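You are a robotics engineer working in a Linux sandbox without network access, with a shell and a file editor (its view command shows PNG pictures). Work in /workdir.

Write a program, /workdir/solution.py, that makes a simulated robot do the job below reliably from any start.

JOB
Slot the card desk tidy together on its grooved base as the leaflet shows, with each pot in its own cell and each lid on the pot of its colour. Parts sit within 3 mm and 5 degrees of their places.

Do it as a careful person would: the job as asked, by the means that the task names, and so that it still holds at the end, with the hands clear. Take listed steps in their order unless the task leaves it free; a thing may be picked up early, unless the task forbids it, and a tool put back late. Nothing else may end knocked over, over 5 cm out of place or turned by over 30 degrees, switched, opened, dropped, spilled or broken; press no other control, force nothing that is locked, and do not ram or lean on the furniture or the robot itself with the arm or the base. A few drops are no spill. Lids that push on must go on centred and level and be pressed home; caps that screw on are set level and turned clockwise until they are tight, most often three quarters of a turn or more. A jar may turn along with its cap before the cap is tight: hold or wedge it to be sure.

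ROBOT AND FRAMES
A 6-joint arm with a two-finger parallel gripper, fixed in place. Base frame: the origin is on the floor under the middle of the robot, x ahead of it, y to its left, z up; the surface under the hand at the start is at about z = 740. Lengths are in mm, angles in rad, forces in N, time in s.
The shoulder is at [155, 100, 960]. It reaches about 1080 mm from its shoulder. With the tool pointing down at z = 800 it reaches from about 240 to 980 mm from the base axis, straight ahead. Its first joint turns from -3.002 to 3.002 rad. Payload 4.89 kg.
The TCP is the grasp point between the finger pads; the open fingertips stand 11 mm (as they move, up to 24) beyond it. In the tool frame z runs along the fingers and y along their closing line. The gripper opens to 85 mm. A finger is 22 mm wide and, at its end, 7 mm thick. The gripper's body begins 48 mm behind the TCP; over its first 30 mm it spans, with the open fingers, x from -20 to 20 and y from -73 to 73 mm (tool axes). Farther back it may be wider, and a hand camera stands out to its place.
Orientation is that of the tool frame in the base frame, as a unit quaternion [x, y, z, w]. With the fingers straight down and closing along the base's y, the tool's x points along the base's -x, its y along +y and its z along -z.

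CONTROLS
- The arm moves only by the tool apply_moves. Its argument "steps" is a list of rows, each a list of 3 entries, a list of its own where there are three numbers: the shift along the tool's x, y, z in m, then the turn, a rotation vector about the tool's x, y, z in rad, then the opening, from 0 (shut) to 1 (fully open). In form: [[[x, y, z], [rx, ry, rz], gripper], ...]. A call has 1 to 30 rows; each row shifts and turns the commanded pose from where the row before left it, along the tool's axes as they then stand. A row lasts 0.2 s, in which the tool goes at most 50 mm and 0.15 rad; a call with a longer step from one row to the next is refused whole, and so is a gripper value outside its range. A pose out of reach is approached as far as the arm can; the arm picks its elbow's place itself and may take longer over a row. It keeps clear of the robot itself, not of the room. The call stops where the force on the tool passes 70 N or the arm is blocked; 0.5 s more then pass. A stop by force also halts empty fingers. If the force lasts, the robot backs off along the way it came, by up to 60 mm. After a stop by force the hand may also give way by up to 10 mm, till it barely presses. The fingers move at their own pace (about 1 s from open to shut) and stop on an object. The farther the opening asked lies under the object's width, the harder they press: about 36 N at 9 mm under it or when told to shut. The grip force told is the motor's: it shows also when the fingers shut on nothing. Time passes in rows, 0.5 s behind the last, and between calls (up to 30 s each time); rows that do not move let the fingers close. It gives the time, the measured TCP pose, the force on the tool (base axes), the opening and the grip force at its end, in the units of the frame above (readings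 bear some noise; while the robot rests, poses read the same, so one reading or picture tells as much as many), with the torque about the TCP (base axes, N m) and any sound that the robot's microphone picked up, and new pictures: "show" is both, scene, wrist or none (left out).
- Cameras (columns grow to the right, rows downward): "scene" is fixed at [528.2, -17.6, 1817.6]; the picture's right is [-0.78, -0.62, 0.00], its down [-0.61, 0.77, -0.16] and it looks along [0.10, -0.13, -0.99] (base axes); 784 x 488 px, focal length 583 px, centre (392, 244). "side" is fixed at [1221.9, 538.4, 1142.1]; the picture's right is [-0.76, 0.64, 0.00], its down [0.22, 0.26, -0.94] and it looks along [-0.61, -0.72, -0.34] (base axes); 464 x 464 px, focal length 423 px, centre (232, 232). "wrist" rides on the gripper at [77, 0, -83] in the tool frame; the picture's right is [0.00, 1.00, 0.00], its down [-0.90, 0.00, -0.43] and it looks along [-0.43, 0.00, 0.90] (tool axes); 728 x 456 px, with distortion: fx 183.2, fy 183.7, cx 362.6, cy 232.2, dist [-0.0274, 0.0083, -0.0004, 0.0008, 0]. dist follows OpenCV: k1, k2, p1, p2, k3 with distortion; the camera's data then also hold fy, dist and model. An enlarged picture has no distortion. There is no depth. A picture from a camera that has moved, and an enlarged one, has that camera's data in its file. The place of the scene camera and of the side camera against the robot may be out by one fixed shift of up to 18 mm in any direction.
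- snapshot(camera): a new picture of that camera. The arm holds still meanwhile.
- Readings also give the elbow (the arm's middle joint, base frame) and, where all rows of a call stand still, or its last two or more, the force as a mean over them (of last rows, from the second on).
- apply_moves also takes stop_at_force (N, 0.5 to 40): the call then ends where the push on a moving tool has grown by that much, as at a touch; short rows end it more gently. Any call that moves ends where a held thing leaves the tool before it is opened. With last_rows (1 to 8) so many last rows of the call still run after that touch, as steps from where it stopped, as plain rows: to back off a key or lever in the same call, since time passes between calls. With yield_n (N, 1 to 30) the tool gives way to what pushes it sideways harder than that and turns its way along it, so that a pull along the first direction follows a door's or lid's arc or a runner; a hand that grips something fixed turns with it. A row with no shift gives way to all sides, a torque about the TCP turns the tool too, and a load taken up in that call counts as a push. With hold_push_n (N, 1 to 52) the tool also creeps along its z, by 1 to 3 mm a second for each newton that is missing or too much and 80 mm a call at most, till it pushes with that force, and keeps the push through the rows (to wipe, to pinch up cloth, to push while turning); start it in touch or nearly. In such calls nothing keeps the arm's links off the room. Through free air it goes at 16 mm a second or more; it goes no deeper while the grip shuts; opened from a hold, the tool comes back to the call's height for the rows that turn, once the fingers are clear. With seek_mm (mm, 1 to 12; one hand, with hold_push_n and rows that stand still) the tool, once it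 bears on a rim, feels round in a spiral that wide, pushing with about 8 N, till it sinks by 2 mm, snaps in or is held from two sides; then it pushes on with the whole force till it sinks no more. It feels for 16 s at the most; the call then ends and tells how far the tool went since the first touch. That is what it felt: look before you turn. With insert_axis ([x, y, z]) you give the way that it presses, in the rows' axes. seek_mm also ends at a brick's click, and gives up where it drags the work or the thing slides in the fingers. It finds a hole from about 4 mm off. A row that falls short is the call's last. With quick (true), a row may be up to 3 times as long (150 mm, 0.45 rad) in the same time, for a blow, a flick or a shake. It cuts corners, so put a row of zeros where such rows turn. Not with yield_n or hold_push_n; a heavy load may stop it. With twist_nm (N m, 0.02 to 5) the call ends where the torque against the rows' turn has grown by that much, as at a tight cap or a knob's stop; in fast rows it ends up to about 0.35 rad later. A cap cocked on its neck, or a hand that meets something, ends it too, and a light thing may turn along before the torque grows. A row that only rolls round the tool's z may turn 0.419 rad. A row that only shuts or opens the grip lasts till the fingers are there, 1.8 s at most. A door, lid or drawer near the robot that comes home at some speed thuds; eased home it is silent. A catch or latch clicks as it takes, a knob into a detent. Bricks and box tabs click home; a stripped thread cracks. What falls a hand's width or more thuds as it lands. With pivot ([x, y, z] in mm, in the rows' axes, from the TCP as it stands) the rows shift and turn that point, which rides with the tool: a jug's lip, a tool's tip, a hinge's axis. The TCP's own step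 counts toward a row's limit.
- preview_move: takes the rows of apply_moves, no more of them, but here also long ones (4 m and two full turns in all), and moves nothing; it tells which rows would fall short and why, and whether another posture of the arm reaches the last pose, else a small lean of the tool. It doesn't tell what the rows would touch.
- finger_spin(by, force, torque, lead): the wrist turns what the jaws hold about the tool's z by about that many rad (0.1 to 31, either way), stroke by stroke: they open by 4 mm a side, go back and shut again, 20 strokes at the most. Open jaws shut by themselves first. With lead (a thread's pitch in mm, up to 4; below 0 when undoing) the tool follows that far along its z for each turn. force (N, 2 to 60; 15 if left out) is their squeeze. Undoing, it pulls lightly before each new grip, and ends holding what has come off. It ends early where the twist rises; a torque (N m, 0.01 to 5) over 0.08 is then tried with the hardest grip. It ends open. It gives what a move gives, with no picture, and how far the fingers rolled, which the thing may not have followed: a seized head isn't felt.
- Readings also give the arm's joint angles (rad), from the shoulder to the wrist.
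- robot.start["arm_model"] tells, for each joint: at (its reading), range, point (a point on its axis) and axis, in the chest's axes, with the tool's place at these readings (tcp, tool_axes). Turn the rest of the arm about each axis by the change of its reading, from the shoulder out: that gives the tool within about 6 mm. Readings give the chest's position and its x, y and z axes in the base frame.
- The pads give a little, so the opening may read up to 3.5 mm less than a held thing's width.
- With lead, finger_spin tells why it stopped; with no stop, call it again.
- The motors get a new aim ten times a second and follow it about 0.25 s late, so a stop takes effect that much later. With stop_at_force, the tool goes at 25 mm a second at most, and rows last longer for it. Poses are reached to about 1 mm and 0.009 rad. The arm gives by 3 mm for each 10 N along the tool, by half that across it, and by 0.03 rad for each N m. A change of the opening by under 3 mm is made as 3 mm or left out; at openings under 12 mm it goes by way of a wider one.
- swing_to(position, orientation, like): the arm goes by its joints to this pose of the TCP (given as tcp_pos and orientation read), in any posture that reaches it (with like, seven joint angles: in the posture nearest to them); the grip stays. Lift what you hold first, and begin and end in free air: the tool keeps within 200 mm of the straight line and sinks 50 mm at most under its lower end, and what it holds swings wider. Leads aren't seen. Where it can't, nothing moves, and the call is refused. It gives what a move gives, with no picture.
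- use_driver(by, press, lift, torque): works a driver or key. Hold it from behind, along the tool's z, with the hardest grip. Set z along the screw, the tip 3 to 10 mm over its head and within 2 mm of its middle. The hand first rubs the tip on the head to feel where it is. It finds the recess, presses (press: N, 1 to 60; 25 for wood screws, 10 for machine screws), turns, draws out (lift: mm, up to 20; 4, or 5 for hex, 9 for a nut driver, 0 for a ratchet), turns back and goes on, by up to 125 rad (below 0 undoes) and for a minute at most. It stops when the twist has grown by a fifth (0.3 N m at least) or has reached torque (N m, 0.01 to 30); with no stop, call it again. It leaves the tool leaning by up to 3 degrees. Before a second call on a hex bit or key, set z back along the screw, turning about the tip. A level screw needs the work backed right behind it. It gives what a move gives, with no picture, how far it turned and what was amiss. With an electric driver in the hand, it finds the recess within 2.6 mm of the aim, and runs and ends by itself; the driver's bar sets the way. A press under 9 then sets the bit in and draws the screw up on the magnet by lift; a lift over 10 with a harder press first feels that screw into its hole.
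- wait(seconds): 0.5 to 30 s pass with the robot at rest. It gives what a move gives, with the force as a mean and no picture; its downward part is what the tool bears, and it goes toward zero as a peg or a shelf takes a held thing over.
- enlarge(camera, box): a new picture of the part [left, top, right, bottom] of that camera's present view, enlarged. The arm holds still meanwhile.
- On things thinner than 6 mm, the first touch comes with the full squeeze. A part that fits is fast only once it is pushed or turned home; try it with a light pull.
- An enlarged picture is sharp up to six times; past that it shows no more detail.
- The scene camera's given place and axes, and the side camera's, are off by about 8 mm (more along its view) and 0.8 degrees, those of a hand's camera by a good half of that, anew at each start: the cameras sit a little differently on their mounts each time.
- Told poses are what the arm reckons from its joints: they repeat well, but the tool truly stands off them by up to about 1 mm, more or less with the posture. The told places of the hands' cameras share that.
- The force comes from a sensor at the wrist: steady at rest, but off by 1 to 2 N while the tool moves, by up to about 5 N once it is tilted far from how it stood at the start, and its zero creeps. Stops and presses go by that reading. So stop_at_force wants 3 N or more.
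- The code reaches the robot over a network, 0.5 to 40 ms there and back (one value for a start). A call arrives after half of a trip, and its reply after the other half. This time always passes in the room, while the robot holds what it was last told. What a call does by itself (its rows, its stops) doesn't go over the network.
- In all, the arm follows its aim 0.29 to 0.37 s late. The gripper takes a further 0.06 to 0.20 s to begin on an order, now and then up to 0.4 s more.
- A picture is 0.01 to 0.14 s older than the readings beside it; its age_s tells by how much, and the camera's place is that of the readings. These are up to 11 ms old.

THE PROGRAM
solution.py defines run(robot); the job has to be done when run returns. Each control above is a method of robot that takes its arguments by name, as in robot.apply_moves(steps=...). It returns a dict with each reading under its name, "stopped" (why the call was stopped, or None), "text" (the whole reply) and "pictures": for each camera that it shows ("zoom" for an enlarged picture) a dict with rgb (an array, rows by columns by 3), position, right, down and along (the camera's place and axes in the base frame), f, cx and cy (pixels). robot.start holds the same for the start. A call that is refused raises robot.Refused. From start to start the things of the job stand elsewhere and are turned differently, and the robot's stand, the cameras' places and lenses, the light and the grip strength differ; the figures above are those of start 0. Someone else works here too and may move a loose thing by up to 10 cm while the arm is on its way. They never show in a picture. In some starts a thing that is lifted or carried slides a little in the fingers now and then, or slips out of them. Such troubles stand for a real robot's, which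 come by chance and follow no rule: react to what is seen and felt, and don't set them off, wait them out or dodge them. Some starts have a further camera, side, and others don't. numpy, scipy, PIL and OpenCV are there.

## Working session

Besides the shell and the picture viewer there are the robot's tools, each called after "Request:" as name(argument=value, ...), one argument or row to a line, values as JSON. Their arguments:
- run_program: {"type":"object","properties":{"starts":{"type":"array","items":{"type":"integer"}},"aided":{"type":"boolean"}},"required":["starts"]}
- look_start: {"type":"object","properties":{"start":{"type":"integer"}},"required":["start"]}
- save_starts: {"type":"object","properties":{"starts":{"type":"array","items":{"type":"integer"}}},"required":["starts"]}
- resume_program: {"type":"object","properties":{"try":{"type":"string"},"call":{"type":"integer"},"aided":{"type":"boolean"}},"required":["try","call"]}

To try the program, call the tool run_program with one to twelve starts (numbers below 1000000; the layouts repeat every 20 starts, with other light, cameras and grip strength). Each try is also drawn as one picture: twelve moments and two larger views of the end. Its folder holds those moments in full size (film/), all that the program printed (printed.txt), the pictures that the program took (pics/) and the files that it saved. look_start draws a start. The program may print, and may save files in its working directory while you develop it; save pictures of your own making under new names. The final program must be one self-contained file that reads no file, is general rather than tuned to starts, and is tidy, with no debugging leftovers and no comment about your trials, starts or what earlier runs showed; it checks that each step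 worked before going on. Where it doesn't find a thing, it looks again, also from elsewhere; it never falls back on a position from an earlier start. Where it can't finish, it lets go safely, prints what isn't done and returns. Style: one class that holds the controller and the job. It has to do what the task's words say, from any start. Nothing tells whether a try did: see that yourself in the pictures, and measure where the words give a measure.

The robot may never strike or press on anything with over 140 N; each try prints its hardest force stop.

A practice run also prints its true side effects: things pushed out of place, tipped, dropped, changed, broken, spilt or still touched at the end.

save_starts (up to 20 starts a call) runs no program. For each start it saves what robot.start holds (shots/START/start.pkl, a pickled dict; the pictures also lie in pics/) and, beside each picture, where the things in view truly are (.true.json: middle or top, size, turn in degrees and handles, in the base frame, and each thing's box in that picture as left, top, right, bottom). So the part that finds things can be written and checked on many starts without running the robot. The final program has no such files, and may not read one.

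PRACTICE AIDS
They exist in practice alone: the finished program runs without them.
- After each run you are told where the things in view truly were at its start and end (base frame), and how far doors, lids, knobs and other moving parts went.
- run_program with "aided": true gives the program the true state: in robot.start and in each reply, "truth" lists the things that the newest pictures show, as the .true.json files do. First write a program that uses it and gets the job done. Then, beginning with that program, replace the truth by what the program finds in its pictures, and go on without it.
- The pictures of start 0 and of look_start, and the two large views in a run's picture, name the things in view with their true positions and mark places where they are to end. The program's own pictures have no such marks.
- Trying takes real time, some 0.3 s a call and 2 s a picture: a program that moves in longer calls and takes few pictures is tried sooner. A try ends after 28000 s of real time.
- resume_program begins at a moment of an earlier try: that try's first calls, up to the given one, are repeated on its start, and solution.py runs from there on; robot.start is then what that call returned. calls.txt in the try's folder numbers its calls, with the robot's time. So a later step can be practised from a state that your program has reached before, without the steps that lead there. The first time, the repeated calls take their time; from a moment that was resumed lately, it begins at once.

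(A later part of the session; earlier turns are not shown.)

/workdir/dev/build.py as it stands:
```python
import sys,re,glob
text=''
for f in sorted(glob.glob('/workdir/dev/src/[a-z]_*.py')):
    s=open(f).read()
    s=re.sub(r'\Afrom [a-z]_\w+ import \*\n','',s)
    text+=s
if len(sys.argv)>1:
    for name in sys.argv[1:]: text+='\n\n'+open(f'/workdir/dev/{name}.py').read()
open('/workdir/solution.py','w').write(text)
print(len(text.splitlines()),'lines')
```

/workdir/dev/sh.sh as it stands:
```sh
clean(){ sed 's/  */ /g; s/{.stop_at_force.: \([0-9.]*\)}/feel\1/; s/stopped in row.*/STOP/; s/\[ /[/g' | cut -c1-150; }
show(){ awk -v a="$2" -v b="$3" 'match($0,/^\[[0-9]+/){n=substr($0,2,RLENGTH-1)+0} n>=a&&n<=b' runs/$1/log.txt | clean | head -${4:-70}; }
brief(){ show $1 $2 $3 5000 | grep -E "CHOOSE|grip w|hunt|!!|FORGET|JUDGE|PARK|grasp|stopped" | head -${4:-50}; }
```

```bash
cd /workdir; (timeout 250 python3 dev/t_dry.py 0 3 | cut -c1-260 > /tmp/o1 & timeout 250 python3 dev/t_dry.py 12 15 | cut -c1-260 > /tmp/o2; wait); cat /tmp/o1 /tmp/o2; python3 dev/build.py debug exp4
```

```text
0 back:2/10 midd:2/10 fron:1/20 shor:0/0 shor:0/0 shor:0/0 shor:0/0 blue:0/0 oran:0/0 IN-207>[,,0,167,,50] teal:0/0 yell:0/0 IN-151>[-67,111,,90] red :0/0 IN-111>[,0,71,50] yell:0/0 IN-193>[,,0,153,,50] red :0/0 IN-215>[,,0,175,,50] blue:0/0 2071 37.3
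1 back:0/0 midd:0/0 fron:0/0 shor:0/0 IN-118>[,0,47,90] shor:0/0 shor:0/0 shor:0/0 blue:0/0 oran:0/0 teal:0/0 IN-155>[,,0,115,,90] yell:0/0 IN-144>[,0,62,90] red :0/0 yell:0/0 IN-180>[,,0,140,,50] red :0/0 blue:3/25 2048 37.5
2 back:0/0 midd:0/0 fron:1/10 shor:0/0 shor:0/0 shor:0/0 shor:0/0 blue:0/0 oran:0/0 teal:0/0 IN-156>[,,0,116,,50] yell:0/0 IN-163>[,74,123,,50] red :0/0 IN-188>[,,0,148,,50] yell:0/0 red :0/0 blue:0/0 IN-139>[-59,,99,,50] 1995 38.3
12 back:2/10 midd:2/10 fron:1/20 shor:0/0 shor:0/0 shor:0/0 shor:0/0 blue:0/0 oran:0/0 IN-178>[,,0,138,,50] teal:0/0 yell:0/0 IN-185>[,,0,145,,50] red :0/0 yell:0/0 red :0/0 IN-149>[,0,65,90] blue:0/0 1986 35.3
13 back:0/0 midd:0/0 fron:0/0 shor:0/0 shor:0/0 shor:0/0 shor:0/0 blue:0/0 oran:0/0 teal:0/0 yell:0/0 red :0/0 yell:0/0 red :0/0 IN-139>[,0,99,50] blue:0/0 1914 35.8
14 back:2/10 midd:2/20 fron:2/30 shor:0/0 IN-126>[,0,51,90] shor:0/0 shor:0/0 shor:1/10 blue:0/0 oran:0/0 teal:0/0 IN-140>[,,0,100,,50] yell:0/0 IN-158>[-71,118,,90] red :0/0 yell:0/0 IN-125>[,0,85,50] red :0/0 blue:0/0 2079 35.9
1946 lines
```

Request:
run_program(
  starts=[4,7,8,9],
  aided=true,
)

```text
start 4: the program ran to its end; ended at 1421 s after 744 calls; force stops 0; side effects: none; picture: runs/035_start4/film.png
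truly, at the start (base frame, mm): grooved base middle [455.0, 483.0, 749.0], turned -101.0 degrees; long card wall middle [527.0, 722.0, 775.0], turned -90.0 degrees; long card wall middle [561.0, 722.0, 775.0], turned -90.0 degrees; long card wall middle [595.0, 722.0, 775.0], turned -90.0 degrees; short card wall middle [391.0, 722.0, 770.0], turned -90.0 degrees; short card wall middle [425.0, 722.0, 770.0], turned -90.0 degrees; short card wall middle [459.0, 722.0, 770.0], turned -90.0 degrees; short card wall middle [493.0, 722.0, 770.0], turned -90.0 degrees; teal card pot middle [391.0, -36.0, 786.0], turned 36.0 degrees; orange card pot middle [644.0, 334.0, 783.0], turned 74.0 degrees; blue card pot middle [493.0, 220.0, 778.0], turned -89.0 degrees; blue card lid middle [459.0, 322.0, 762.0], turned -110.0 degrees; red card pot middle [501.0, -74.0, 769.0], turned -135.0 degrees; red card lid middle [566.0, 299.0, 762.0], turned -6.0 degrees; yellow card pot middle [300.0, 408.0, 769.0], turned 120.0 degrees; yellow card lid middle [507.0, 119.0, 762.0], turned 70.0 degrees
truly, at the end (base frame, mm): grooved base middle [454.0, 479.0, 749.0], turned -102.0 degrees; long card wall middle [503.0, 469.0, 774.0], turned -102.0 degrees; long card wall middle [454.0, 479.0, 774.0], turned -102.0 degrees; long card wall middle [405.0, 489.0, 774.0], turned -102.0 degrees; short card wall middle [469.0, 553.0, 779.0], turned -12.0 degrees; short card wall middle [459.0, 504.0, 779.0], turned -12.0 degrees; short card wall middle [448.0, 455.0, 779.0], turned -12.0 degrees; short card wall middle [438.0, 406.0, 779.0], turned -12.0 degrees; teal card pot middle [488.0, 523.0, 804.0], turned -101.0 degrees; orange card pot middle [478.0, 475.0, 797.0], turned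 -102.0 degrees; blue card pot middle [468.0, 425.0, 787.0], turned -102.0 degrees; blue card lid middle [469.0, 425.0, 823.0], turned 78.0 degrees; red card pot middle [439.0, 534.0, 787.0], turned -101.0 degrees; red card lid middle [438.0, 533.0, 823.0], turned -101.0 degrees; yellow card pot middle [428.0, 484.0, 787.0], turned -102.0 degrees; yellow card lid middle [428.0, 484.0, 823.0], turned -12.0 degrees
[53] (let go: way)
[55] back long wall: it slipped out of the fingers
[131] (let go: way)
[133] front long wall: it slipped out of the fingers
[262] (let go: way)
[264] blue pot: it slipped out of the fingers
[282] blue pot: it has shifted
[286] blue pot: it has shifted
[326] (let go: way)
[328] orange pot: it slipped out of the fingers
[346] orange pot: it has shifted
[482] yellow pot: the fingers missed it
[502] (let go: way)
[504] yellow pot: it slipped out of the fingers
[549] (let go: hover)
[551] red pot: it slipped out of the fingers
[621] (let go: hover)
[623] yellow lid: it slipped out of the fingers
[668] red lid: it has shifted
[744] The desk tidy is complete.

start 7: the program ran to its end; ended at 1090 s after 590 calls; force stops 0; side effects: none; picture: runs/035_start7/film.png
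truly, at the start (base frame, mm): grooved base middle [670.0, -142.0, 749.0], turned -131.0 degrees; long card wall middle [894.0, 8.0, 775.0], turned -138.0 degrees; long card wall middle [917.0, -17.0, 775.0], turned -138.0 degrees; long card wall middle [940.0, -42.0, 775.0], turned -138.0 degrees; short card wall middle [803.0, 109.0, 770.0], turned -138.0 degrees; short card wall middle [826.0, 84.0, 770.0], turned -138.0 degrees; short card wall middle [848.0, 59.0, 770.0], turned -138.0 degrees; short card wall middle [871.0, 34.0, 770.0], turned -138.0 degrees; teal card pot middle [290.0, -318.0, 786.0], turned -2.0 degrees; orange card pot middle [735.0, -270.0, 779.0], turned -57.0 degrees; blue card pot middle [504.0, -334.0, 778.0], turned -134.0 degrees; blue card lid middle [637.0, 10.0, 753.0], turned -23.0 degrees; red card pot middle [551.0, -285.0, 778.0], turned -145.0 degrees; red card lid middle [590.0, -402.0, 762.0], turned -112.0 degrees; yellow card pot middle [556.0, -572.0, 769.0], turned -45.0 degrees; yellow card lid middle [433.0, -532.0, 762.0], turned -130.0 degrees
truly, at the end (base frame, mm): grooved base middle [670.0, -141.0, 749.0], turned -130.0 degrees; long card wall middle [709.0, -173.0, 774.0], turned 50.0 degrees; long card wall middle [670.0, -141.0, 774.0], turned -130.0 degrees; long card wall middle [632.0, -109.0, 774.0], turned -130.0 degrees; short card wall middle [719.0, -84.0, 779.0], turned 140.0 degrees; short card wall middle [686.0, -122.0, 779.0], turned 140.0 degrees; short card wall middle [654.0, -160.0, 779.0], turned 140.0 degrees; short card wall middle [622.0, -198.0, 779.0], turned 140.0 degrees; teal card pot middle [722.0, -119.0, 804.0], turned -130.0 degrees; orange card pot middle [690.0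, -157.0, 797.0], turned 140.0 degrees; blue card pot middle [657.0, -197.0, 787.0], turned 140.0 degrees; blue card lid middle [658.0, -197.0, 823.0], turned 140.0 degrees; red card pot middle [684.0, -86.0, 787.0], turned 139.0 degrees; red card lid middle [684.0, -86.0, 823.0], turned -41.0 degrees; yellow card pot middle [652.0, -125.0, 787.0], turned -40.0 degrees; yellow card lid middle [652.0, -125.0, 823.0], turned -40.0 degrees
[56] (let go: hover)
[282] (let go: way)
[284] orange pot: it slipped out of the fingers
[363] (let go: hover)
[365] green pot: it slipped out of the fingers
[459] (let go: hover)
[461] green lid: it slipped out of the fingers
[510] yellow lid: it is not seen in its place
[590] The desk tidy is complete.

start 8: the program ran to its end; ended at 2604 s after 1310 calls; force stops 0; side effects: none; picture: runs/035_start8/film.png
truly, at the start (base frame, mm): grooved base middle [671.0, -137.0, 749.0], turned -139.0 degrees; long card wall middle [880.0, -2.0, 775.0], turned -130.0 degrees; long card wall middle [906.0, -24.0, 775.0], turned -130.0 degrees; long card wall middle [932.0, -46.0, 775.0], turned -130.0 degrees; short card wall middle [776.0, 85.0, 770.0], turned -130.0 degrees; short card wall middle [802.0, 63.0, 770.0], turned -130.0 degrees; short card wall middle [828.0, 41.0, 770.0], turned -130.0 degrees; short card wall middle [854.0, 20.0, 770.0], turned -130.0 degrees; teal card pot middle [585.0, -447.0, 792.0], turned 83.0 degrees; orange card pot middle [391.0, -208.0, 779.0], turned -146.0 degrees; blue card pot middle [504.0, -334.0, 778.0], turned -134.0 degrees; blue card lid middle [552.0, -40.0, 753.0], turned 31.0 degrees; red card pot middle [478.0, -164.0, 774.0], turned 179.0 degrees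; red card lid middle [328.0, -289.0, 753.0], turned 128.0 degrees; yellow card pot middle [290.0, -459.0, 769.0], turned 34.0 degrees; yellow card lid middle [644.0, -376.0, 759.0], turned 48.0 degrees
truly, at the end (base frame, mm): grooved base middle [669.0, -138.0, 749.0], turned -139.0 degrees; long card wall middle [703.0, -175.0, 774.0], turned -139.0 degrees; long card wall middle [670.0, -138.0, 774.0], turned -139.0 degrees; long card wall middle [637.0, -100.0, 774.0], turned 41.0 degrees; short card wall middle [726.0, -89.0, 779.0], turned -49.0 degrees; short card wall middle [689.0, -121.0, 779.0], turned 131.0 degrees; short card wall middle [651.0, -154.0, 779.0], turned 131.0 degrees; short card wall middle [613.0, -187.0, 779.0], turned 131.0 degrees; teal card pot middle [724.0, -123.0, 804.0], turned -139.0 degrees; orange card pot middle [686.0, -156.0, 797.0], turned 41.0 degrees; blue card pot middle [649.0, -190.0, 787.0], turned -139.0 degrees; blue card lid middle [650.0, -190.0, 823.0], turned -139.0 degrees; red card pot middle [691.0, -86.0, 787.0], turned 132.0 degrees; red card lid middle [690.0, -86.0, 823.0], turned 42.0 degrees; yellow card pot middle [653.0, -119.0, 787.0], turned -49.0 degrees; yellow card lid middle [653.0, -119.0, 823.0], turned 131.0 degrees
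[94] (let go: way)
[96] front long wall: it slipped out of the fingers
[200] (let go: hover)
[202] short wall 4: it slipped out of the fingers
[279] short wall 4: it needs another hold
[347] (let go: way)
[349] orange pot: it slipped out of the fingers
[431] (let go: hover)
[433] green pot: it slipped out of the fingers
[505] (let go: way)
[507] red pot: it slipped out of the fingers
[555] (let go: way)
[557] green lid: it slipped out of the fingers
[661] (let go: way)
[663] blue lid: it slipped out of the fingers
[708] blue lid: it is not in sight
[733] blue lid: it is not in sight
[772] blue lid: it is not in sight
[818] blue lid: it is not in sight
[864] blue lid: it is not in sight
[889] blue lid: it is not in sight
[938] blue lid: it is not in sight
[977] blue lid: it is not in sight
[1020] blue lid: it is not in sight
[1045] blue lid: it is not in sight
[1112] blue lid: it is not in sight
[1153] blue lid: it is not in sight
[1182] blue lid: it offers no hold where it lay
[1229] blue lid: it is not in sight
[1310] The desk tidy is complete.

start 9: the program ran to its end; ended at 2396 s after 1104 calls; force stops 0; side effects: none; picture: runs/035_start9/film.png
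truly, at the start (base frame, mm): grooved base middle [491.0, -495.0, 749.0], turned -170.0 degrees; long card wall middle [740.0, -528.0, 775.0], turned -179.0 degrees; long card wall middle [740.0, -562.0, 775.0], turned -179.0 degrees; long card wall middle [740.0, -596.0, 775.0], turned -179.0 degrees; short card wall middle [738.0, -392.0, 770.0], turned -179.0 degrees; short card wall middle [738.0, -426.0, 770.0], turned -179.0 degrees; short card wall middle [739.0, -460.0, 770.0], turned -179.0 degrees; short card wall middle [739.0, -494.0, 770.0], turned -179.0 degrees; teal card pot middle [134.0, -547.0, 795.0], turned 4.0 degrees; orange card pot middle [202.0, -765.0, 779.0], turned 13.0 degrees; blue card pot middle [220.0, -493.0, 778.0], turned -179.0 degrees; blue card lid middle [218.0, -308.0, 753.0], turned -56.0 degrees; red card pot middle [305.0, -312.0, 769.0], turned -103.0 degrees; red card lid middle [398.0, -361.0, 753.0], turned 169.0 degrees; yellow card pot middle [2.0, -536.0, 774.0], turned -24.0 degrees; yellow card lid middle [64.0, -377.0, 762.0], turned -154.0 degrees
truly, at the end (base frame, mm): grooved base middle [487.0, -495.0, 749.0], turned -170.0 degrees; long card wall middle [496.0, -544.0, 774.0], turned -170.0 degrees; long card wall middle [488.0, -494.0, 774.0], turned -170.0 degrees; long card wall middle [479.0, -445.0, 774.0], turned -170.0 degrees; short card wall middle [562.0, -482.0, 779.0], turned 100.0 degrees; short card wall middle [512.0, -490.0, 779.0], turned 100.0 degrees; short card wall middle [463.0, -498.0, 779.0], turned 100.0 degrees; short card wall middle [414.0, -507.0, 779.0], turned 100.0 degrees; teal card pot middle [542.0, -510.0, 804.0], turned -170.0 degrees; orange card pot middle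 [492.0, -519.0, 797.0], turned -171.0 degrees; blue card pot middle [442.0, -528.0, 787.0], turned 99.0 degrees; blue card lid middle [442.0, -528.0, 823.0], turned 99.0 degrees; red card pot middle [533.0, -461.0, 787.0], turned -170.0 degrees; red card lid middle [533.0, -460.0, 823.0], turned 10.0 degrees; yellow card pot middle [484.0, -469.0, 787.0], turned 10.0 degrees; yellow card lid middle [484.0, -468.0, 823.0], turned -80.0 degrees
[101] (let go: hover)
[103] front long wall: it slipped out of the fingers
[127] front long wall: it slipped out of the fingers
[159] front long wall: the base or the rack is not seen where it was
[181] front long wall: it needs another hold
[200] front long wall: it is no longer where it was
[226] front long wall: the fingers missed it
[250] front long wall: the fingers missed it
[390] middle long wall: it is not in sight
[481] front long wall: it needs another hold
[550] (let go: hover)
[552] short wall 2: it slipped out of the fingers
[597] (let go: hover)
[599] short wall 3: it slipped out of the fingers
[751] (let go: way)
[753] green pot: it slipped out of the fingers
[810] yellow pot: it slipped out of the fingers
[841] yellow pot: it needs another hold
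[886] (let go: hover)
[888] red pot: it slipped out of the fingers
[935] (let go: way)
[937] green lid: it slipped out of the fingers
[1015] (let go: way)
[1017] red lid: it slipped out of the fingers
[1104] The desk tidy is complete.
```

```bash
cd /workdir; . dev/sh.sh; show 035_start8 660 1310 9000 | grep -E "DROP|SEARCH|hunt|CHOOSE|TRUTH|PUSH|grip w" | cut -c1-135 | awk 'NR<=14 || /CHOOSE|TRUTH|PUSH|grip w/ || /merit 0.[5-9]/' | head -40
```

```text
[661 t1305 c248] DROP way blue lid [635.32 -158.68 874.91]
[667 t1314 c249] SEARCH blue lid [635.32 -158.68 880.06]
 hunt#644 pics [669, 671, 675, 677] blue lid merit 0.48 sup 0.59/455 at [648.58 -188.81 819.79] up [-0.04 0. 1. ]
[681 t1346 c259] SEARCH blue lid [1052.55 97.53 768. ]
 hunt#654 pics [683, 685, 687, 691] blue lid merit 0.27 sup 0.31/546 at [1180.99 22.92 788.42] up [0.24 -0.48 -0.84]
[691 t1362 c270] SEARCH blue lid [1207.8 21.35 768. ]
 hunt#682 pics [693, 695, 697, 699] blue lid merit 0.23 sup 0.26/587 at [1197.03 20.64 788.66] up [-0.38 0.41 0.83]
[710 t1406 c281] SEARCH blue lid [635.32 -158.68 880.06]
 hunt#717 pics [712, 716, 718, 720] blue lid merit 0.38 sup 0.49/605 at [648.92 -188.14 820.15] up [-0.21 0.15 -0.97]
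[747 t1472 c299] SEARCH blue lid [635.32 -158.68 880.06]
 hunt#770 pics [749, 753, 755, 759] blue lid merit 0.48 sup 0.59/504 at [648.62 -188.58 819.62] up [-0.02 0.03 1. ]
[774 t1520 c311] SEARCH blue lid [635.32 -158.68 880.06]
 hunt#798 pics [778, 782, 784, 788] blue lid merit 0.45 sup 0.56/431 at [649.82 -188. 821.29] up [0.06 -0.01 1. ]
[792 t1564 c322] SEARCH blue lid [1105.42 129.27 768. ]
 hunt#1027 pics [923, 925, 927, 932] blue lid merit 0.53 sup 0.66/469 at [649.71 -187.78 821.88] up [0.03 0.01 1. ]
 hunt#1055 pics [944, 948, 950, 952] blue lid merit 0.52 sup 0.63/457 at [648.63 -189.07 820.28] up [-0.02 -0. 1. ]
 hunt#1080 pics [967, 971, 973, 977] blue lid merit 0.54 sup 0.69/214 at [648.55 -188.77 821.62] up [-0. 0.06 1. ]
 hunt#1108 pics [981, 985, 987, 989] blue lid merit 0.55 sup 0.67/498 at [649.32 -188.62 820.41] up [0.05 -0.03 1. ]
 hunt#1390 pics [1157, 1161, 1163, 1165] blue lid merit 0.51 sup 0.64/460 at [648.58 -188.78 820.88] up [-0.04 0.01 1. ]
 hunt#1409 pics [1174, 1176, 1180, 1182] blue lid merit 0.57 sup 0.79/486 at [649.17 -188.44 810.41] up [-0.04 -0.07 -1. ]
[1182 t2337 c563] TRUTH [('blue card lid', [650.0, -193.0, 824.0], 69)]
[1182 t2337 c563] CHOOSE blue lid at [649.18 -188.49 810.32] up [-0.04 -0.07 -1. ] yaw 132
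 hunt#1445 pics [1188, 1190, 1194, 1198] blue lid merit 0.50 sup 0.58/469 at [648.91 -188.51 809.83] up [-0.1 0.01 -1. ]
 hunt#1549 pics [1265, 1268, 1270, 1272] blue lid merit 0.62 sup 0.82/549 at [649.36 -193.08 824.01] up [0.7 0.62 0.35]
[1272 t2526 c623] TRUTH [('blue card lid', [650.0, -193.0, 824.0], 69)]
[1272 t2526 c623] CHOOSE blue lid at [649.29 -193.04 824.09] up [0.71 0.61 0.35] yaw 18
[1272 t2526 c623] grip w 15.7 [11.81 11.81 35.98] z [-0.5 -0.5 -0.71] x [0.5 0.5 -0.71] tilt 25
```

```bash
cd /workdir; . dev/sh.sh; show 035_start9 100 520 9000 | grep -E "DROP|hunt|CHOOSE|TRUTH|PUSH|grip w|!!|grasp|FORGET|PARK|JUDGE|REVIEW" | sed 's/ long wall//; s/long card wall//g' | cut -c1-135 | head -70
```

```text
[101 t171 c26] DROP hover front [486.41 -451.79 820.6 ]
[103 t174 c26] FORGET front [486.31 -451.75 820.34] 
!! front: it slipped out of the fingers
 hunt#75 pics [109, 111, 113, 115] grey merit 0.96 sup 0.96/1001 at [488.66 -468.98 759.79] up [0. 1. -0.01]
[115 t193 c42] TRUTH [('', [489.0, -497.0, 774.0], 2), ('', [490.0, -468.0, 760.0], 90)]
[115 t193 c42] CHOOSE front at [488.65 -469.05 759.79] up [0. 1. -0.01] yaw 10
[115 t193 c54] grip w 52.0 [38.34 23.29 26. ] z [-0.5 -0.87 -0. ] x [-0.87 0.5 -0. ] tilt 30
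[123 t235 c54] grasp [-0.29 -0.22 0.38 -0.02 0.01 -0.17] gap 55.0 9.8 F [-1.0, -0.1, 3.1]
[124 t237 c54] PARK
[127 t252 c59] FORGET front [738.27 -529.3 873.7 ] 
!! front: it slipped out of the fingers
 hunt#113 pics [133, 135, 139, 144] grey merit 0.91 sup 0.91/1110 at [740.81 -616.73 763.43] up [0.22 0.97 0.08]
[144 t282 c80] TRUTH [('', [742.0, -616.0, 763.0], 85)]
[144 t282 c80] CHOOSE front at [740.8 -616.73 763.4 ] up [0.22 0.97 0.08] yaw 93
[144 t282 c89] grip w 52.0 [-37.66 23.29 26. ] z [-0.5 -0.87 0. ] x [0.87 -0.5 0. ] tilt 18
[153 t328 c89] grasp [0.04 -0.98 2.79 -0.46 0.04 -0.11] gap 51.9 17.2 F [-0.1, 0.5, -0.1]
[154 t330 c89] PARK
!! front: the base or the rack is not seen where it was
[163 t351 c95] PARK
!! front: it needs another hold
[184 t385 c100] FORGET front [714.95 -596.27 836.86] 
 hunt#161 pics [187, 189, 193, 197] grey merit 0.84 sup 0.84/1252 at [781.75 -598.85 764.21] up [0. -1. -0.]
[197 t408 c122] TRUTH [('', [783.0, -598.0, 763.0], 90)]
[197 t408 c122] CHOOSE front at [781.76 -598.85 764.19] up [0. -1. -0.] yaw 120
[197 t408 c128] grip w 52.0 [-45.74 -22.88 26. ] z [-0.64 0.77 -0. ] x [0.77 0.64 -0. ] tilt 40
!! front: it is no longer where it was
[203 t444 c129] FORGET front [782.54 -629.03 764.19] 
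 hunt#188 pics [206, 208, 212, 216] grey merit 0.90 sup 0.90/1224 at [782.7 -644.97 761.59] up [0.2 -0.98 -0.09]
[216 t466 c154] TRUTH [('', [784.0, -644.0, 761.0], 95)]
[216 t466 c154] CHOOSE front at [782.7 -644.97 761.58] up [0.2 -0.98 -0.09] yaw 117
[216 t466 c162] grip w 52.0 [38.34 -23.29 26. ] z [-0.5 0.87 -0. ] x [0.87 0.5 -0. ] tilt 19
[224 t509 c162] grasp [-0.14 0.01 0.5 -0.27 0.11 -0.42] gap 49.9 0.0 F [0.9, 1.9, 0.6]
!! front: the fingers missed it
[229 t516 c163] FORGET front [782.97 -644.87 761.05] 
 hunt#227 pics [232, 236, 238, 240] grey merit 0.85 sup 0.85/1240 at [781.06 -660.3 761.68] up [0.2 -0.98 -0.1 ]
[240 t532 c192] TRUTH [('', [782.0, -659.0, 761.0], 96)]
[240 t532 c192] CHOOSE front at [781.07 -660.31 761.67] up [0.2 -0.98 -0.1 ] yaw 119
[240 t532 c199] grip w 52.0 [42.26 -22.88 26. ] z [-0.64 0.77 -0. ] x [0.77 0.64 -0. ] tilt 29
[248 t576 c199] grasp [0.59 -0.27 -1.08 -0.11 0.02 -0.13] gap 49.9 0.1 F [-0.5, 3.9, 0.4]
!! front: the fingers missed it
[250 t580 c199] REVIEW
[263 t600 c203] FORGET back [496.99 -546.02 774.01] 
 hunt#274 pics [266, 268, 270, 272] grey merit 0.53 sup 0.67/787 at [498.74 -556.93 777.29] up [0. -0.43 0.9 ]
 hunt#280 pics [275, 277, 281, 285] grey merit 0.20 sup 0.25/834 at [889.93 -649.15 769.54] up [-0.06 0.05 -1. ]
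 hunt#326 pics [290, 292, 294, 297] grey merit 0.76 sup 0.93/448 at [496.85 -545.79 774.43] up [0. 0. 1.]
[297 t685 c244] JUDGE back True [-0.49 -0.18 0.27 0.17 -0.03 0.13] base [488.09 -496.78 -170.41]
[299 t697 c244] FORGET middle [488.64 -496.94 774.02] 
 hunt#354 pics [302, 304, 306, 308] grey merit 0.31 sup 0.41/225 at [488. -268.52 763.65] up [-0.01 -0.24 -0.97]
 hunt#376 pics [311, 313, 315, 319] grey merit 0.28 sup 0.33/855 at [912.13 -648.66 783.92] up [-0.21 0.97 0.15]
 hunt#404 pics [324, 326, 328, 330] grey merit 0.34 sup 0.41/860 at [720.65 -453.23 765.79] up [-0.01 -0.03 1. ]
 hunt#413 pics [332, 334, 336, 339] grey merit 0.40 sup 0.51/362 at [461.2 -272.89 763.34] up [0.01 0.39 -0.92]
 hunt#446 pics [341, 343, 345, 347] grey merit 0.21 sup 0.22/1224 at [926.78 -643.83 790.78] up [-0.13 -0.96 0.26]
 hunt#459 pics [355, 357, 359, 364] grey merit 0.26 sup 0.32/531 at [708.17 -651.2 826.85] up [-0.99 -0.11 -0.04]
 hunt#498 pics [368, 370, 372, 374] grey merit 0.20 sup 0.22/1276 at [923.13 -648.59 790.58] up [-0.12 -0.99 0.03]
 hunt#510 pics [380, 382, 384, 386] grey merit 0.40 sup 0.47/962 at [364.74 -701.05 771.25] up [-0. -0.26 -0.97]
!! middle: it is not in sight
 hunt#538 pics [394, 396, 398, 401] grey merit 0.40 sup 0.48/445 at [419.03 -263.69 764.67] up [0. 0.03 1. ]
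 hunt#573 pics [404, 406, 408, 410] grey merit 0.34 sup 0.39/461 at [486.64 -247.06 758.33] up [0. -0.61 0.79]
 hunt#586 pics [412, 414, 416, 418] grey merit 0.79 sup 0.90/1072 at [705.69 -665.93 837.16] up [-1. -0.09 0. ]
[418 t1034 c412] TRUTH [('', [707.0, -665.0, 837.0], 90)]
[418 t1034 c412] CHOOSE middle at [705.69 -665.92 837.17] up [-1. -0.09 0. ] yaw 94
[418 t1034 c415] grip w 3.0 [-54.96 0. 42.1 ] z [0.5 0. -0.87] x [-0.87 0. -0.5 ] tilt 60
[424 t1068 c416] grasp [0.25 0.08 0.36 -0.14 -0.27 0.11] gap 2.7 18.6 F [-0.5, 0.1, -1.9]
[444 t1107 c417] JUDGE middle True [0.16 -0.3 -0.02 0.57 0.01 -0.02] base [487.68 -497.16 -170.18]
[447 t1111 c418] FORGET front [782.59 -670.82 761.45] 
 hunt#647 pics [450, 452, 454, 458] grey merit 0.92 sup 0.92/1222 at [782.93 -673.13 761.44] up [0.2 -0.98 -0.08]
[458 t1127 c440] CHOOSE front at [782.93 -673.14 761.44] up [0.2 -0.98 -0.08] yaw 115
[458 t1127 c446] grip w 52.0 [54.26 -22.88 26. ] z [-0.64 0.77 -0. ] x [0.77 0.64 -0. ] tilt 29
[466 t1171 c454] grasp [-0.31 0.32 3.1 -0.14 -0.01 0.04] gap 51.9 17.4 F [-0.4, -0.5, -1.2]
[467 t1172 c454] PARK
```

```bash
cd /workdir; ls; ls runs | tail -20; wc -l dev/src/*; df -h /workdir | tail -1
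```

```text
dev
pics
runs
shots
solution.py
start0
026_start23
026_start36
027_start0
027_start1
027_start2
027_start3
028_start0
029_start0
030_start0
031_start3
032_start0
033_start3
034_start4
034_start5
034_start6
034_start7
035_start4
035_start7
035_start8
035_start9
  165 dev/src/a_geometry.py
   99 dev/src/b_arm.py
  280 dev/src/c_shapes.py
  440 dev/src/d_pictures.py
  803 dev/src/e_job.py
 1787 total
/dev/vda        252G  3.2G   78G   4% /
```

```bash
cd /workdir; cat dev/src/a_geometry.py dev/src/b_arm.py
```

```text
"""Slots the card desk tidy together on its grooved base, in the order of its leaflet.

Lengths are in mm and angles in rad. A pose is a 4x4 matrix; a box is (pose of its middle, half sizes).
"""
from contextlib import suppress
from itertools import permutations, product
from types import SimpleNamespace as Record

import cv2
import numpy as np
from scipy.spatial.transform import Rotation

TABLE_Z, BOARD_Z, BASE_Z = 740.0, 749.0, 758.0
CARD = 3.0
PITCH = 50.0
GROOVE_LENGTH, GROOVE_WIDTH, GROOVE_DEPTH = 178.0, 4.0, 10.0
RACK_PITCH, RAIL_HEIGHT, RAIL_REACH = 34.0, 12.0, 58.0
LANES = [(lane - 3) * RACK_PITCH for lane in range(7)]
POT = 45.0
PLUG, LID_Z = 6.0, 810.0
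LEVELS = [TABLE_Z, BASE_Z - GROOVE_DEPTH, BOARD_Z, BASE_Z, BOARD_Z + RAIL_HEIGHT, LID_Z]
FULL_GAP = 85.0
UP = np.array([0.0, 0.0, 1.0])

# Hue from, hue to (degrees), least and most saturation.
COLOURS = {"red": (-20, 8.5, 0.42, 1), "orange": (9, 29, 0.52, 1), "yellow": (35, 60, 0.47, 1),
           "green": (85, 160, 0.25, 1), "teal": (163, 199, 0.33, 1), "blue": (216, 245, 0.33, 1),
           "grey": (0, 360, 0, 0.16)}
PAINTS = [colour for colour in COLOURS if colour != "grey"]
BASE_TINT = np.array([1.0, 0.787, 0.6])


# ---------------------------------------------------------------- geometry

def replaced(record, **changes):
    return Record(**{**vars(record), **changes})


def column(records, name):
    return np.array([getattr(record, name) for record in records])


def pose(position=(0, 0, 0), turn=(0, 0, 0)):
    """A pose from a position and a rotation vector or matrix."""
    T = np.eye(4)
    turn = np.asarray(turn, float)
    T[:3, :3] = turn if turn.ndim == 2 else cv2.Rodrigues(turn)[0]
    T[:3, 3] = position
    return T


def flat(x, y, z, yaw=0.0):
    return pose((x, y, z), (0, 0, yaw))


def downward(position=(0, 0, 0), yaw=0.0, pitch=0.0):
    """The tool pointing down, its x along yaw, then pitched about its closing line."""
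    return flat(*position, yaw) @ pose(turn=(np.pi, 0, 0)) @ pose(turn=(0, pitch, 0))


def inverse(T):
    return pose(-T[:3, :3].T @ T[:3, 3], T[:3, :3].T)


def apply(T, points):
    return np.asarray(points, float) @ T[:3, :3].T + T[:3, 3]


def twist(T):
    """Position and rotation vector of a pose, as six numbers."""
    return np.concatenate([T[:3, 3], Rotation.from_matrix(T[:3, :3]).as_rotvec()])


def nudged(T, step):
    return T @ pose(step[:3], step[3:])


def shifted(T, offset):
    return pose(offset) @ T


def raised(T, height):
    return shifted(T, UP * height)


def backed(T, distance):
    return T @ pose((0, 0, -distance))


def heading(T):
    return np.arctan2(T[..., 1, 0], T[..., 0, 0])


def wrap(angle):
    return (angle + np.pi) % (2 * np.pi) - np.pi


def length(v):
    return np.linalg.norm(v, axis=-1)


def unit(v):
    return v / np.maximum(length(v), 1e-9)[..., None]


def apart(A, B):
    """The distance and the angle between two poses."""
    change = twist(inverse(A) @ B)
    return length(change[:3]), length(change[3:])


def box(x, y, z):
    """A box from its three spans; a single number stands for a span to both sides."""
    spans = np.sort([(-span, span) if np.isscalar(span) else span for span in (x, y, z)]).astype(float)
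    return pose(spans.mean(1)), (spans[:, 1] - spans[:, 0]) / 2


def placed(T, boxes):
    return [(T @ middle, half) for middle, half in boxes]


def corners(boxes):
    signs = np.array(list(product((-1, 1), repeat=3)))
    return np.concatenate([apply(middle, signs * half) for middle, half in boxes])


def hidden(eyes, points, boxes, shrink=0.25):
    """Which points a box hides from the eye, or from their eyes."""
    out = np.zeros(len(points), bool)
    for middle, half in boxes:
        back = inverse(middle)
        start = apply(back, points)
        way = apply(back, eyes) - start
        way[np.abs(way) < 1e-9] = 1e-9
        low, high = (shrink - half - start) / way, (half - shrink - start) / way
        enter, leave = np.minimum(low, high).max(1), np.maximum(low, high).min(1)
        out |= (enter < leave) & (leave > 0) & (enter < 1)
    return out


def distances(points, boxes):
    """How far each point lies from each box."""
    middles, halves = (np.array(entries) for entries in zip(*boxes))
    local = np.einsum("mji,...mj->...mi", middles[:, :3, :3], points[..., None, :] - middles[:, :3, 3])
    return length(np.maximum(np.abs(local) - halves, 0))


def clearance(frames, boxes, others, enough=25.0):
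    """For each of the frames, the least room between the boxes that ride with it and the others."""
    room = np.full(len(frames), enough)
    if not (len(frames) and boxes and others):
        return room
    mine = (frames[:, None] @ np.array([middle for middle, _ in boxes])).reshape(-1, 4, 4)
    sizes = np.tile([half for _, half in boxes], (len(frames), 1))
    i, j = np.nonzero(distances(mine[:, :3, 3], others) - length(sizes)[:, None] < enough)
    theirs, halves = (np.array(entries)[j] for entries in zip(*others))
    edges = mine[i, :3, :3].transpose(0, 2, 1) @ theirs[:, :3, :3]
    offset = np.einsum("pji,pj->pi", theirs[:, :3, :3], mine[i, :3, 3] - theirs[:, :3, 3])
    crossed = np.cross(np.eye(3)[:, None], edges[:, None]).reshape(-1, 9, 3)
    axes = np.concatenate([np.broadcast_to(np.eye(3), edges.shape), edges, crossed], axis=1)
    gaps = (np.abs(axes @ offset[..., None]) - np.abs(axes) @ halves[..., None]
            - np.abs(axes @ edges.transpose(0, 2, 1)) @ sizes[i, :, None])[..., 0]
    gaps = np.where(length(axes) > 1e-3, gaps / np.maximum(length(axes), 1e-3), -np.inf)
    np.minimum.at(room, i // len(boxes), gaps.max(1))
    return room
from a_geometry import *


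# ---------------------------------------------------------------- hand and arm

CAMERA = pose((77, 0, -83), np.array([[0, 1, 0], [-0.9023, 0, -0.431], [-0.431, 0, 0.9023]]).T)
HOUSING = [box(20, 38, (-49, -78)), box(30, 50, (-78, -103)), box(38, 38, (-103, -200)),
           box((-55, -30), 17, (-85, -121))]
CAMERA_BOXES = [box((62, 98), 14, (-84, -118)), box((38, 70), 10, (-102, -136))]
LEAST_BEARING = -1.82  # Turned farther to the right, the forearm meets the robot's own stand.


def fingertip(gap):
    """How far the fingertips stand beyond the TCP."""
    return np.interp(gap, (0, 21, 58, FULL_GAP), (24, 23.5, 19, 11))


def finger_boxes(gap):
    tip, face, elbow = fingertip(gap), gap / 2, np.interp(gap, (0, 21, FULL_GAP), (62, 66, 75))
    boxes = []
    for side in (-1, 1):
        boxes += [box(11, (side * face, side * (face + 7)), (tip, tip - 38)),
                  box(7.5, (side * face, side * (face + 13.5)), (tip - 6, tip - 42)),
                  box(17.5, (side * face, side * min(face + 32, elbow)), (tip - 39, tip - 52)),
                  box(17.5, (side * 4, side * min(face + 44, elbow)), (tip - 52, -55)),
                  box(19, (side * 4, side * elbow), (-52, -92))]
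    return boxes


def hand_boxes(gap):
    return finger_boxes(gap) + HOUSING + CAMERA_BOXES


def measure_arm(start):
    """The arm's link lengths and joint ranges, from the robot's own model of it."""
    model = start["arm_model"]
    points, axes, tcp = np.array(model["point"]), np.array(model["axis"]), np.array(model["tcp"])
    foot, shoulder, _, elbow, wrist, knuckle, _ = points
    across, forward = axes[1], -axes[5]
    centre = knuckle + forward * ((tcp - knuckle) @ forward)
    upper, fore = length(np.cross([elbow - shoulder, wrist - elbow], across))
    return Record(foot=foot + start["chest position"], upper=upper, fore=fore, aside=(centre - foot) @ across,
                  link=length(centre - knuckle), hand=length(tcp - centre), offset=(knuckle - wrist) @ across,
                  most_roll=model["range"][6][1] - 0.06)


def wrist_axes(arm, positions, pointing):
    """The wrist's centre, the shoulder's axis and the fifth joint's axis for TCPs and tool z axes."""
    centre = positions - arm.hand * pointing
    x, y = (centre - arm.foot)[:, :2].T
    bearing = np.arctan2(y, x) - np.arcsin(np.minimum(arm.aside / np.hypot(x, y), 1))
    across = np.column_stack([-np.sin(bearing), np.cos(bearing), 0 * bearing])
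    return centre, across, unit(np.cross(across, pointing))


def posture(arm, tools):
    """For tool poses: whether the arm reaches them, the last joint's angle, and points along the links."""
    pointing, sideways = tools[:, :3, 2], tools[:, :3, 0]
    centre, across, fifth = wrist_axes(arm, tools[:, :3, 3], pointing)
    knuckle = centre + arm.link * fifth
    span = knuckle - arm.aside * across - arm.foot
    far = length(span)
    along = (far ** 2 + arm.upper ** 2 - arm.fore ** 2) / (2 * far)
    rise = np.sqrt(np.maximum(arm.upper ** 2 - along ** 2, 0))
    elbow = arm.foot + unit(span) * along[:, None] + np.cross(unit(span), across) * rise[:, None]
    wrist = knuckle - arm.offset * across
    roll = np.arctan2((np.cross(fifth, sideways) * pointing).sum(1), (fifth * sideways).sum(1))
    reached = ((far < arm.upper + arm.fore - 12) & (far > 150) & (np.abs(roll) < arm.most_roll)
               & (np.arctan2(-across[:, 0], across[:, 1]) > LEAST_BEARING)
               & (np.abs((across * pointing).sum(1)) < 0.9) & (length((centre - arm.foot)[:, :2]) > arm.aside + 70))
    links = [centre, knuckle] + [wrist + t * (elbow - wrist) for t in np.linspace(0, 1, 5)]
    return Record(reached=reached, roll=roll, links=np.stack(links, axis=1))


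def swing(arm, start, goal, fineness=1):
    """Poses from start to goal, round the arm's foot and without passing the last joint's stop."""
    rolls = posture(arm, np.array([start, goal])).roll
    ends = np.array([start[:3, 3], goal[:3, 3]]) - arm.foot
    bearings = np.unwrap(np.arctan2(ends[:, 1], ends[:, 0]))
    t = np.linspace(0, 1, 1001)[:, None]
    blend = np.hstack([1 - t, t])
    radius, bearing, roll = blend @ length(ends[:, :2]), blend @ bearings, (blend @ rolls)[:, None]
    positions = arm.foot + np.column_stack([radius * np.cos(bearing), radius * np.sin(bearing), blend @ ends[:, 2]])
    pointing = unit(blend @ np.array([start[:3, 2], goal[:3, 2]]))
    fifth = wrist_axes(arm, positions, pointing)[2]
    sideways = np.cos(roll) * fifth + np.sin(roll) * np.cross(pointing, fifth)
    axes = np.stack([sideways, np.cross(pointing, sideways), pointing], axis=-1)
    turned = Rotation.from_matrix(axes[:-1].transpose(0, 2, 1) @ axes[1:]).magnitude()
    rows = np.cumsum(np.maximum(length(np.diff(positions, axis=0)) / 44, turned / 0.13)) * fineness
    chosen = np.searchsorted(rows, np.linspace(0, rows[-1], int(rows[-1]) + 2)[1:]) + 1
    return [pose(positions[k], axes[k]) for k in chosen]


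def line(start, goal, stride=25.0):
    """Poses along the straight way from start to goal."""
    distance, angle = apart(start, goal)
    count = max(1, int(np.ceil(max(distance / stride, angle / 0.1) - 1e-6)))
    change = twist(inverse(start) @ goal)
    return [nudged(start, change * (k + 1) / count) for k in range(count)]
```

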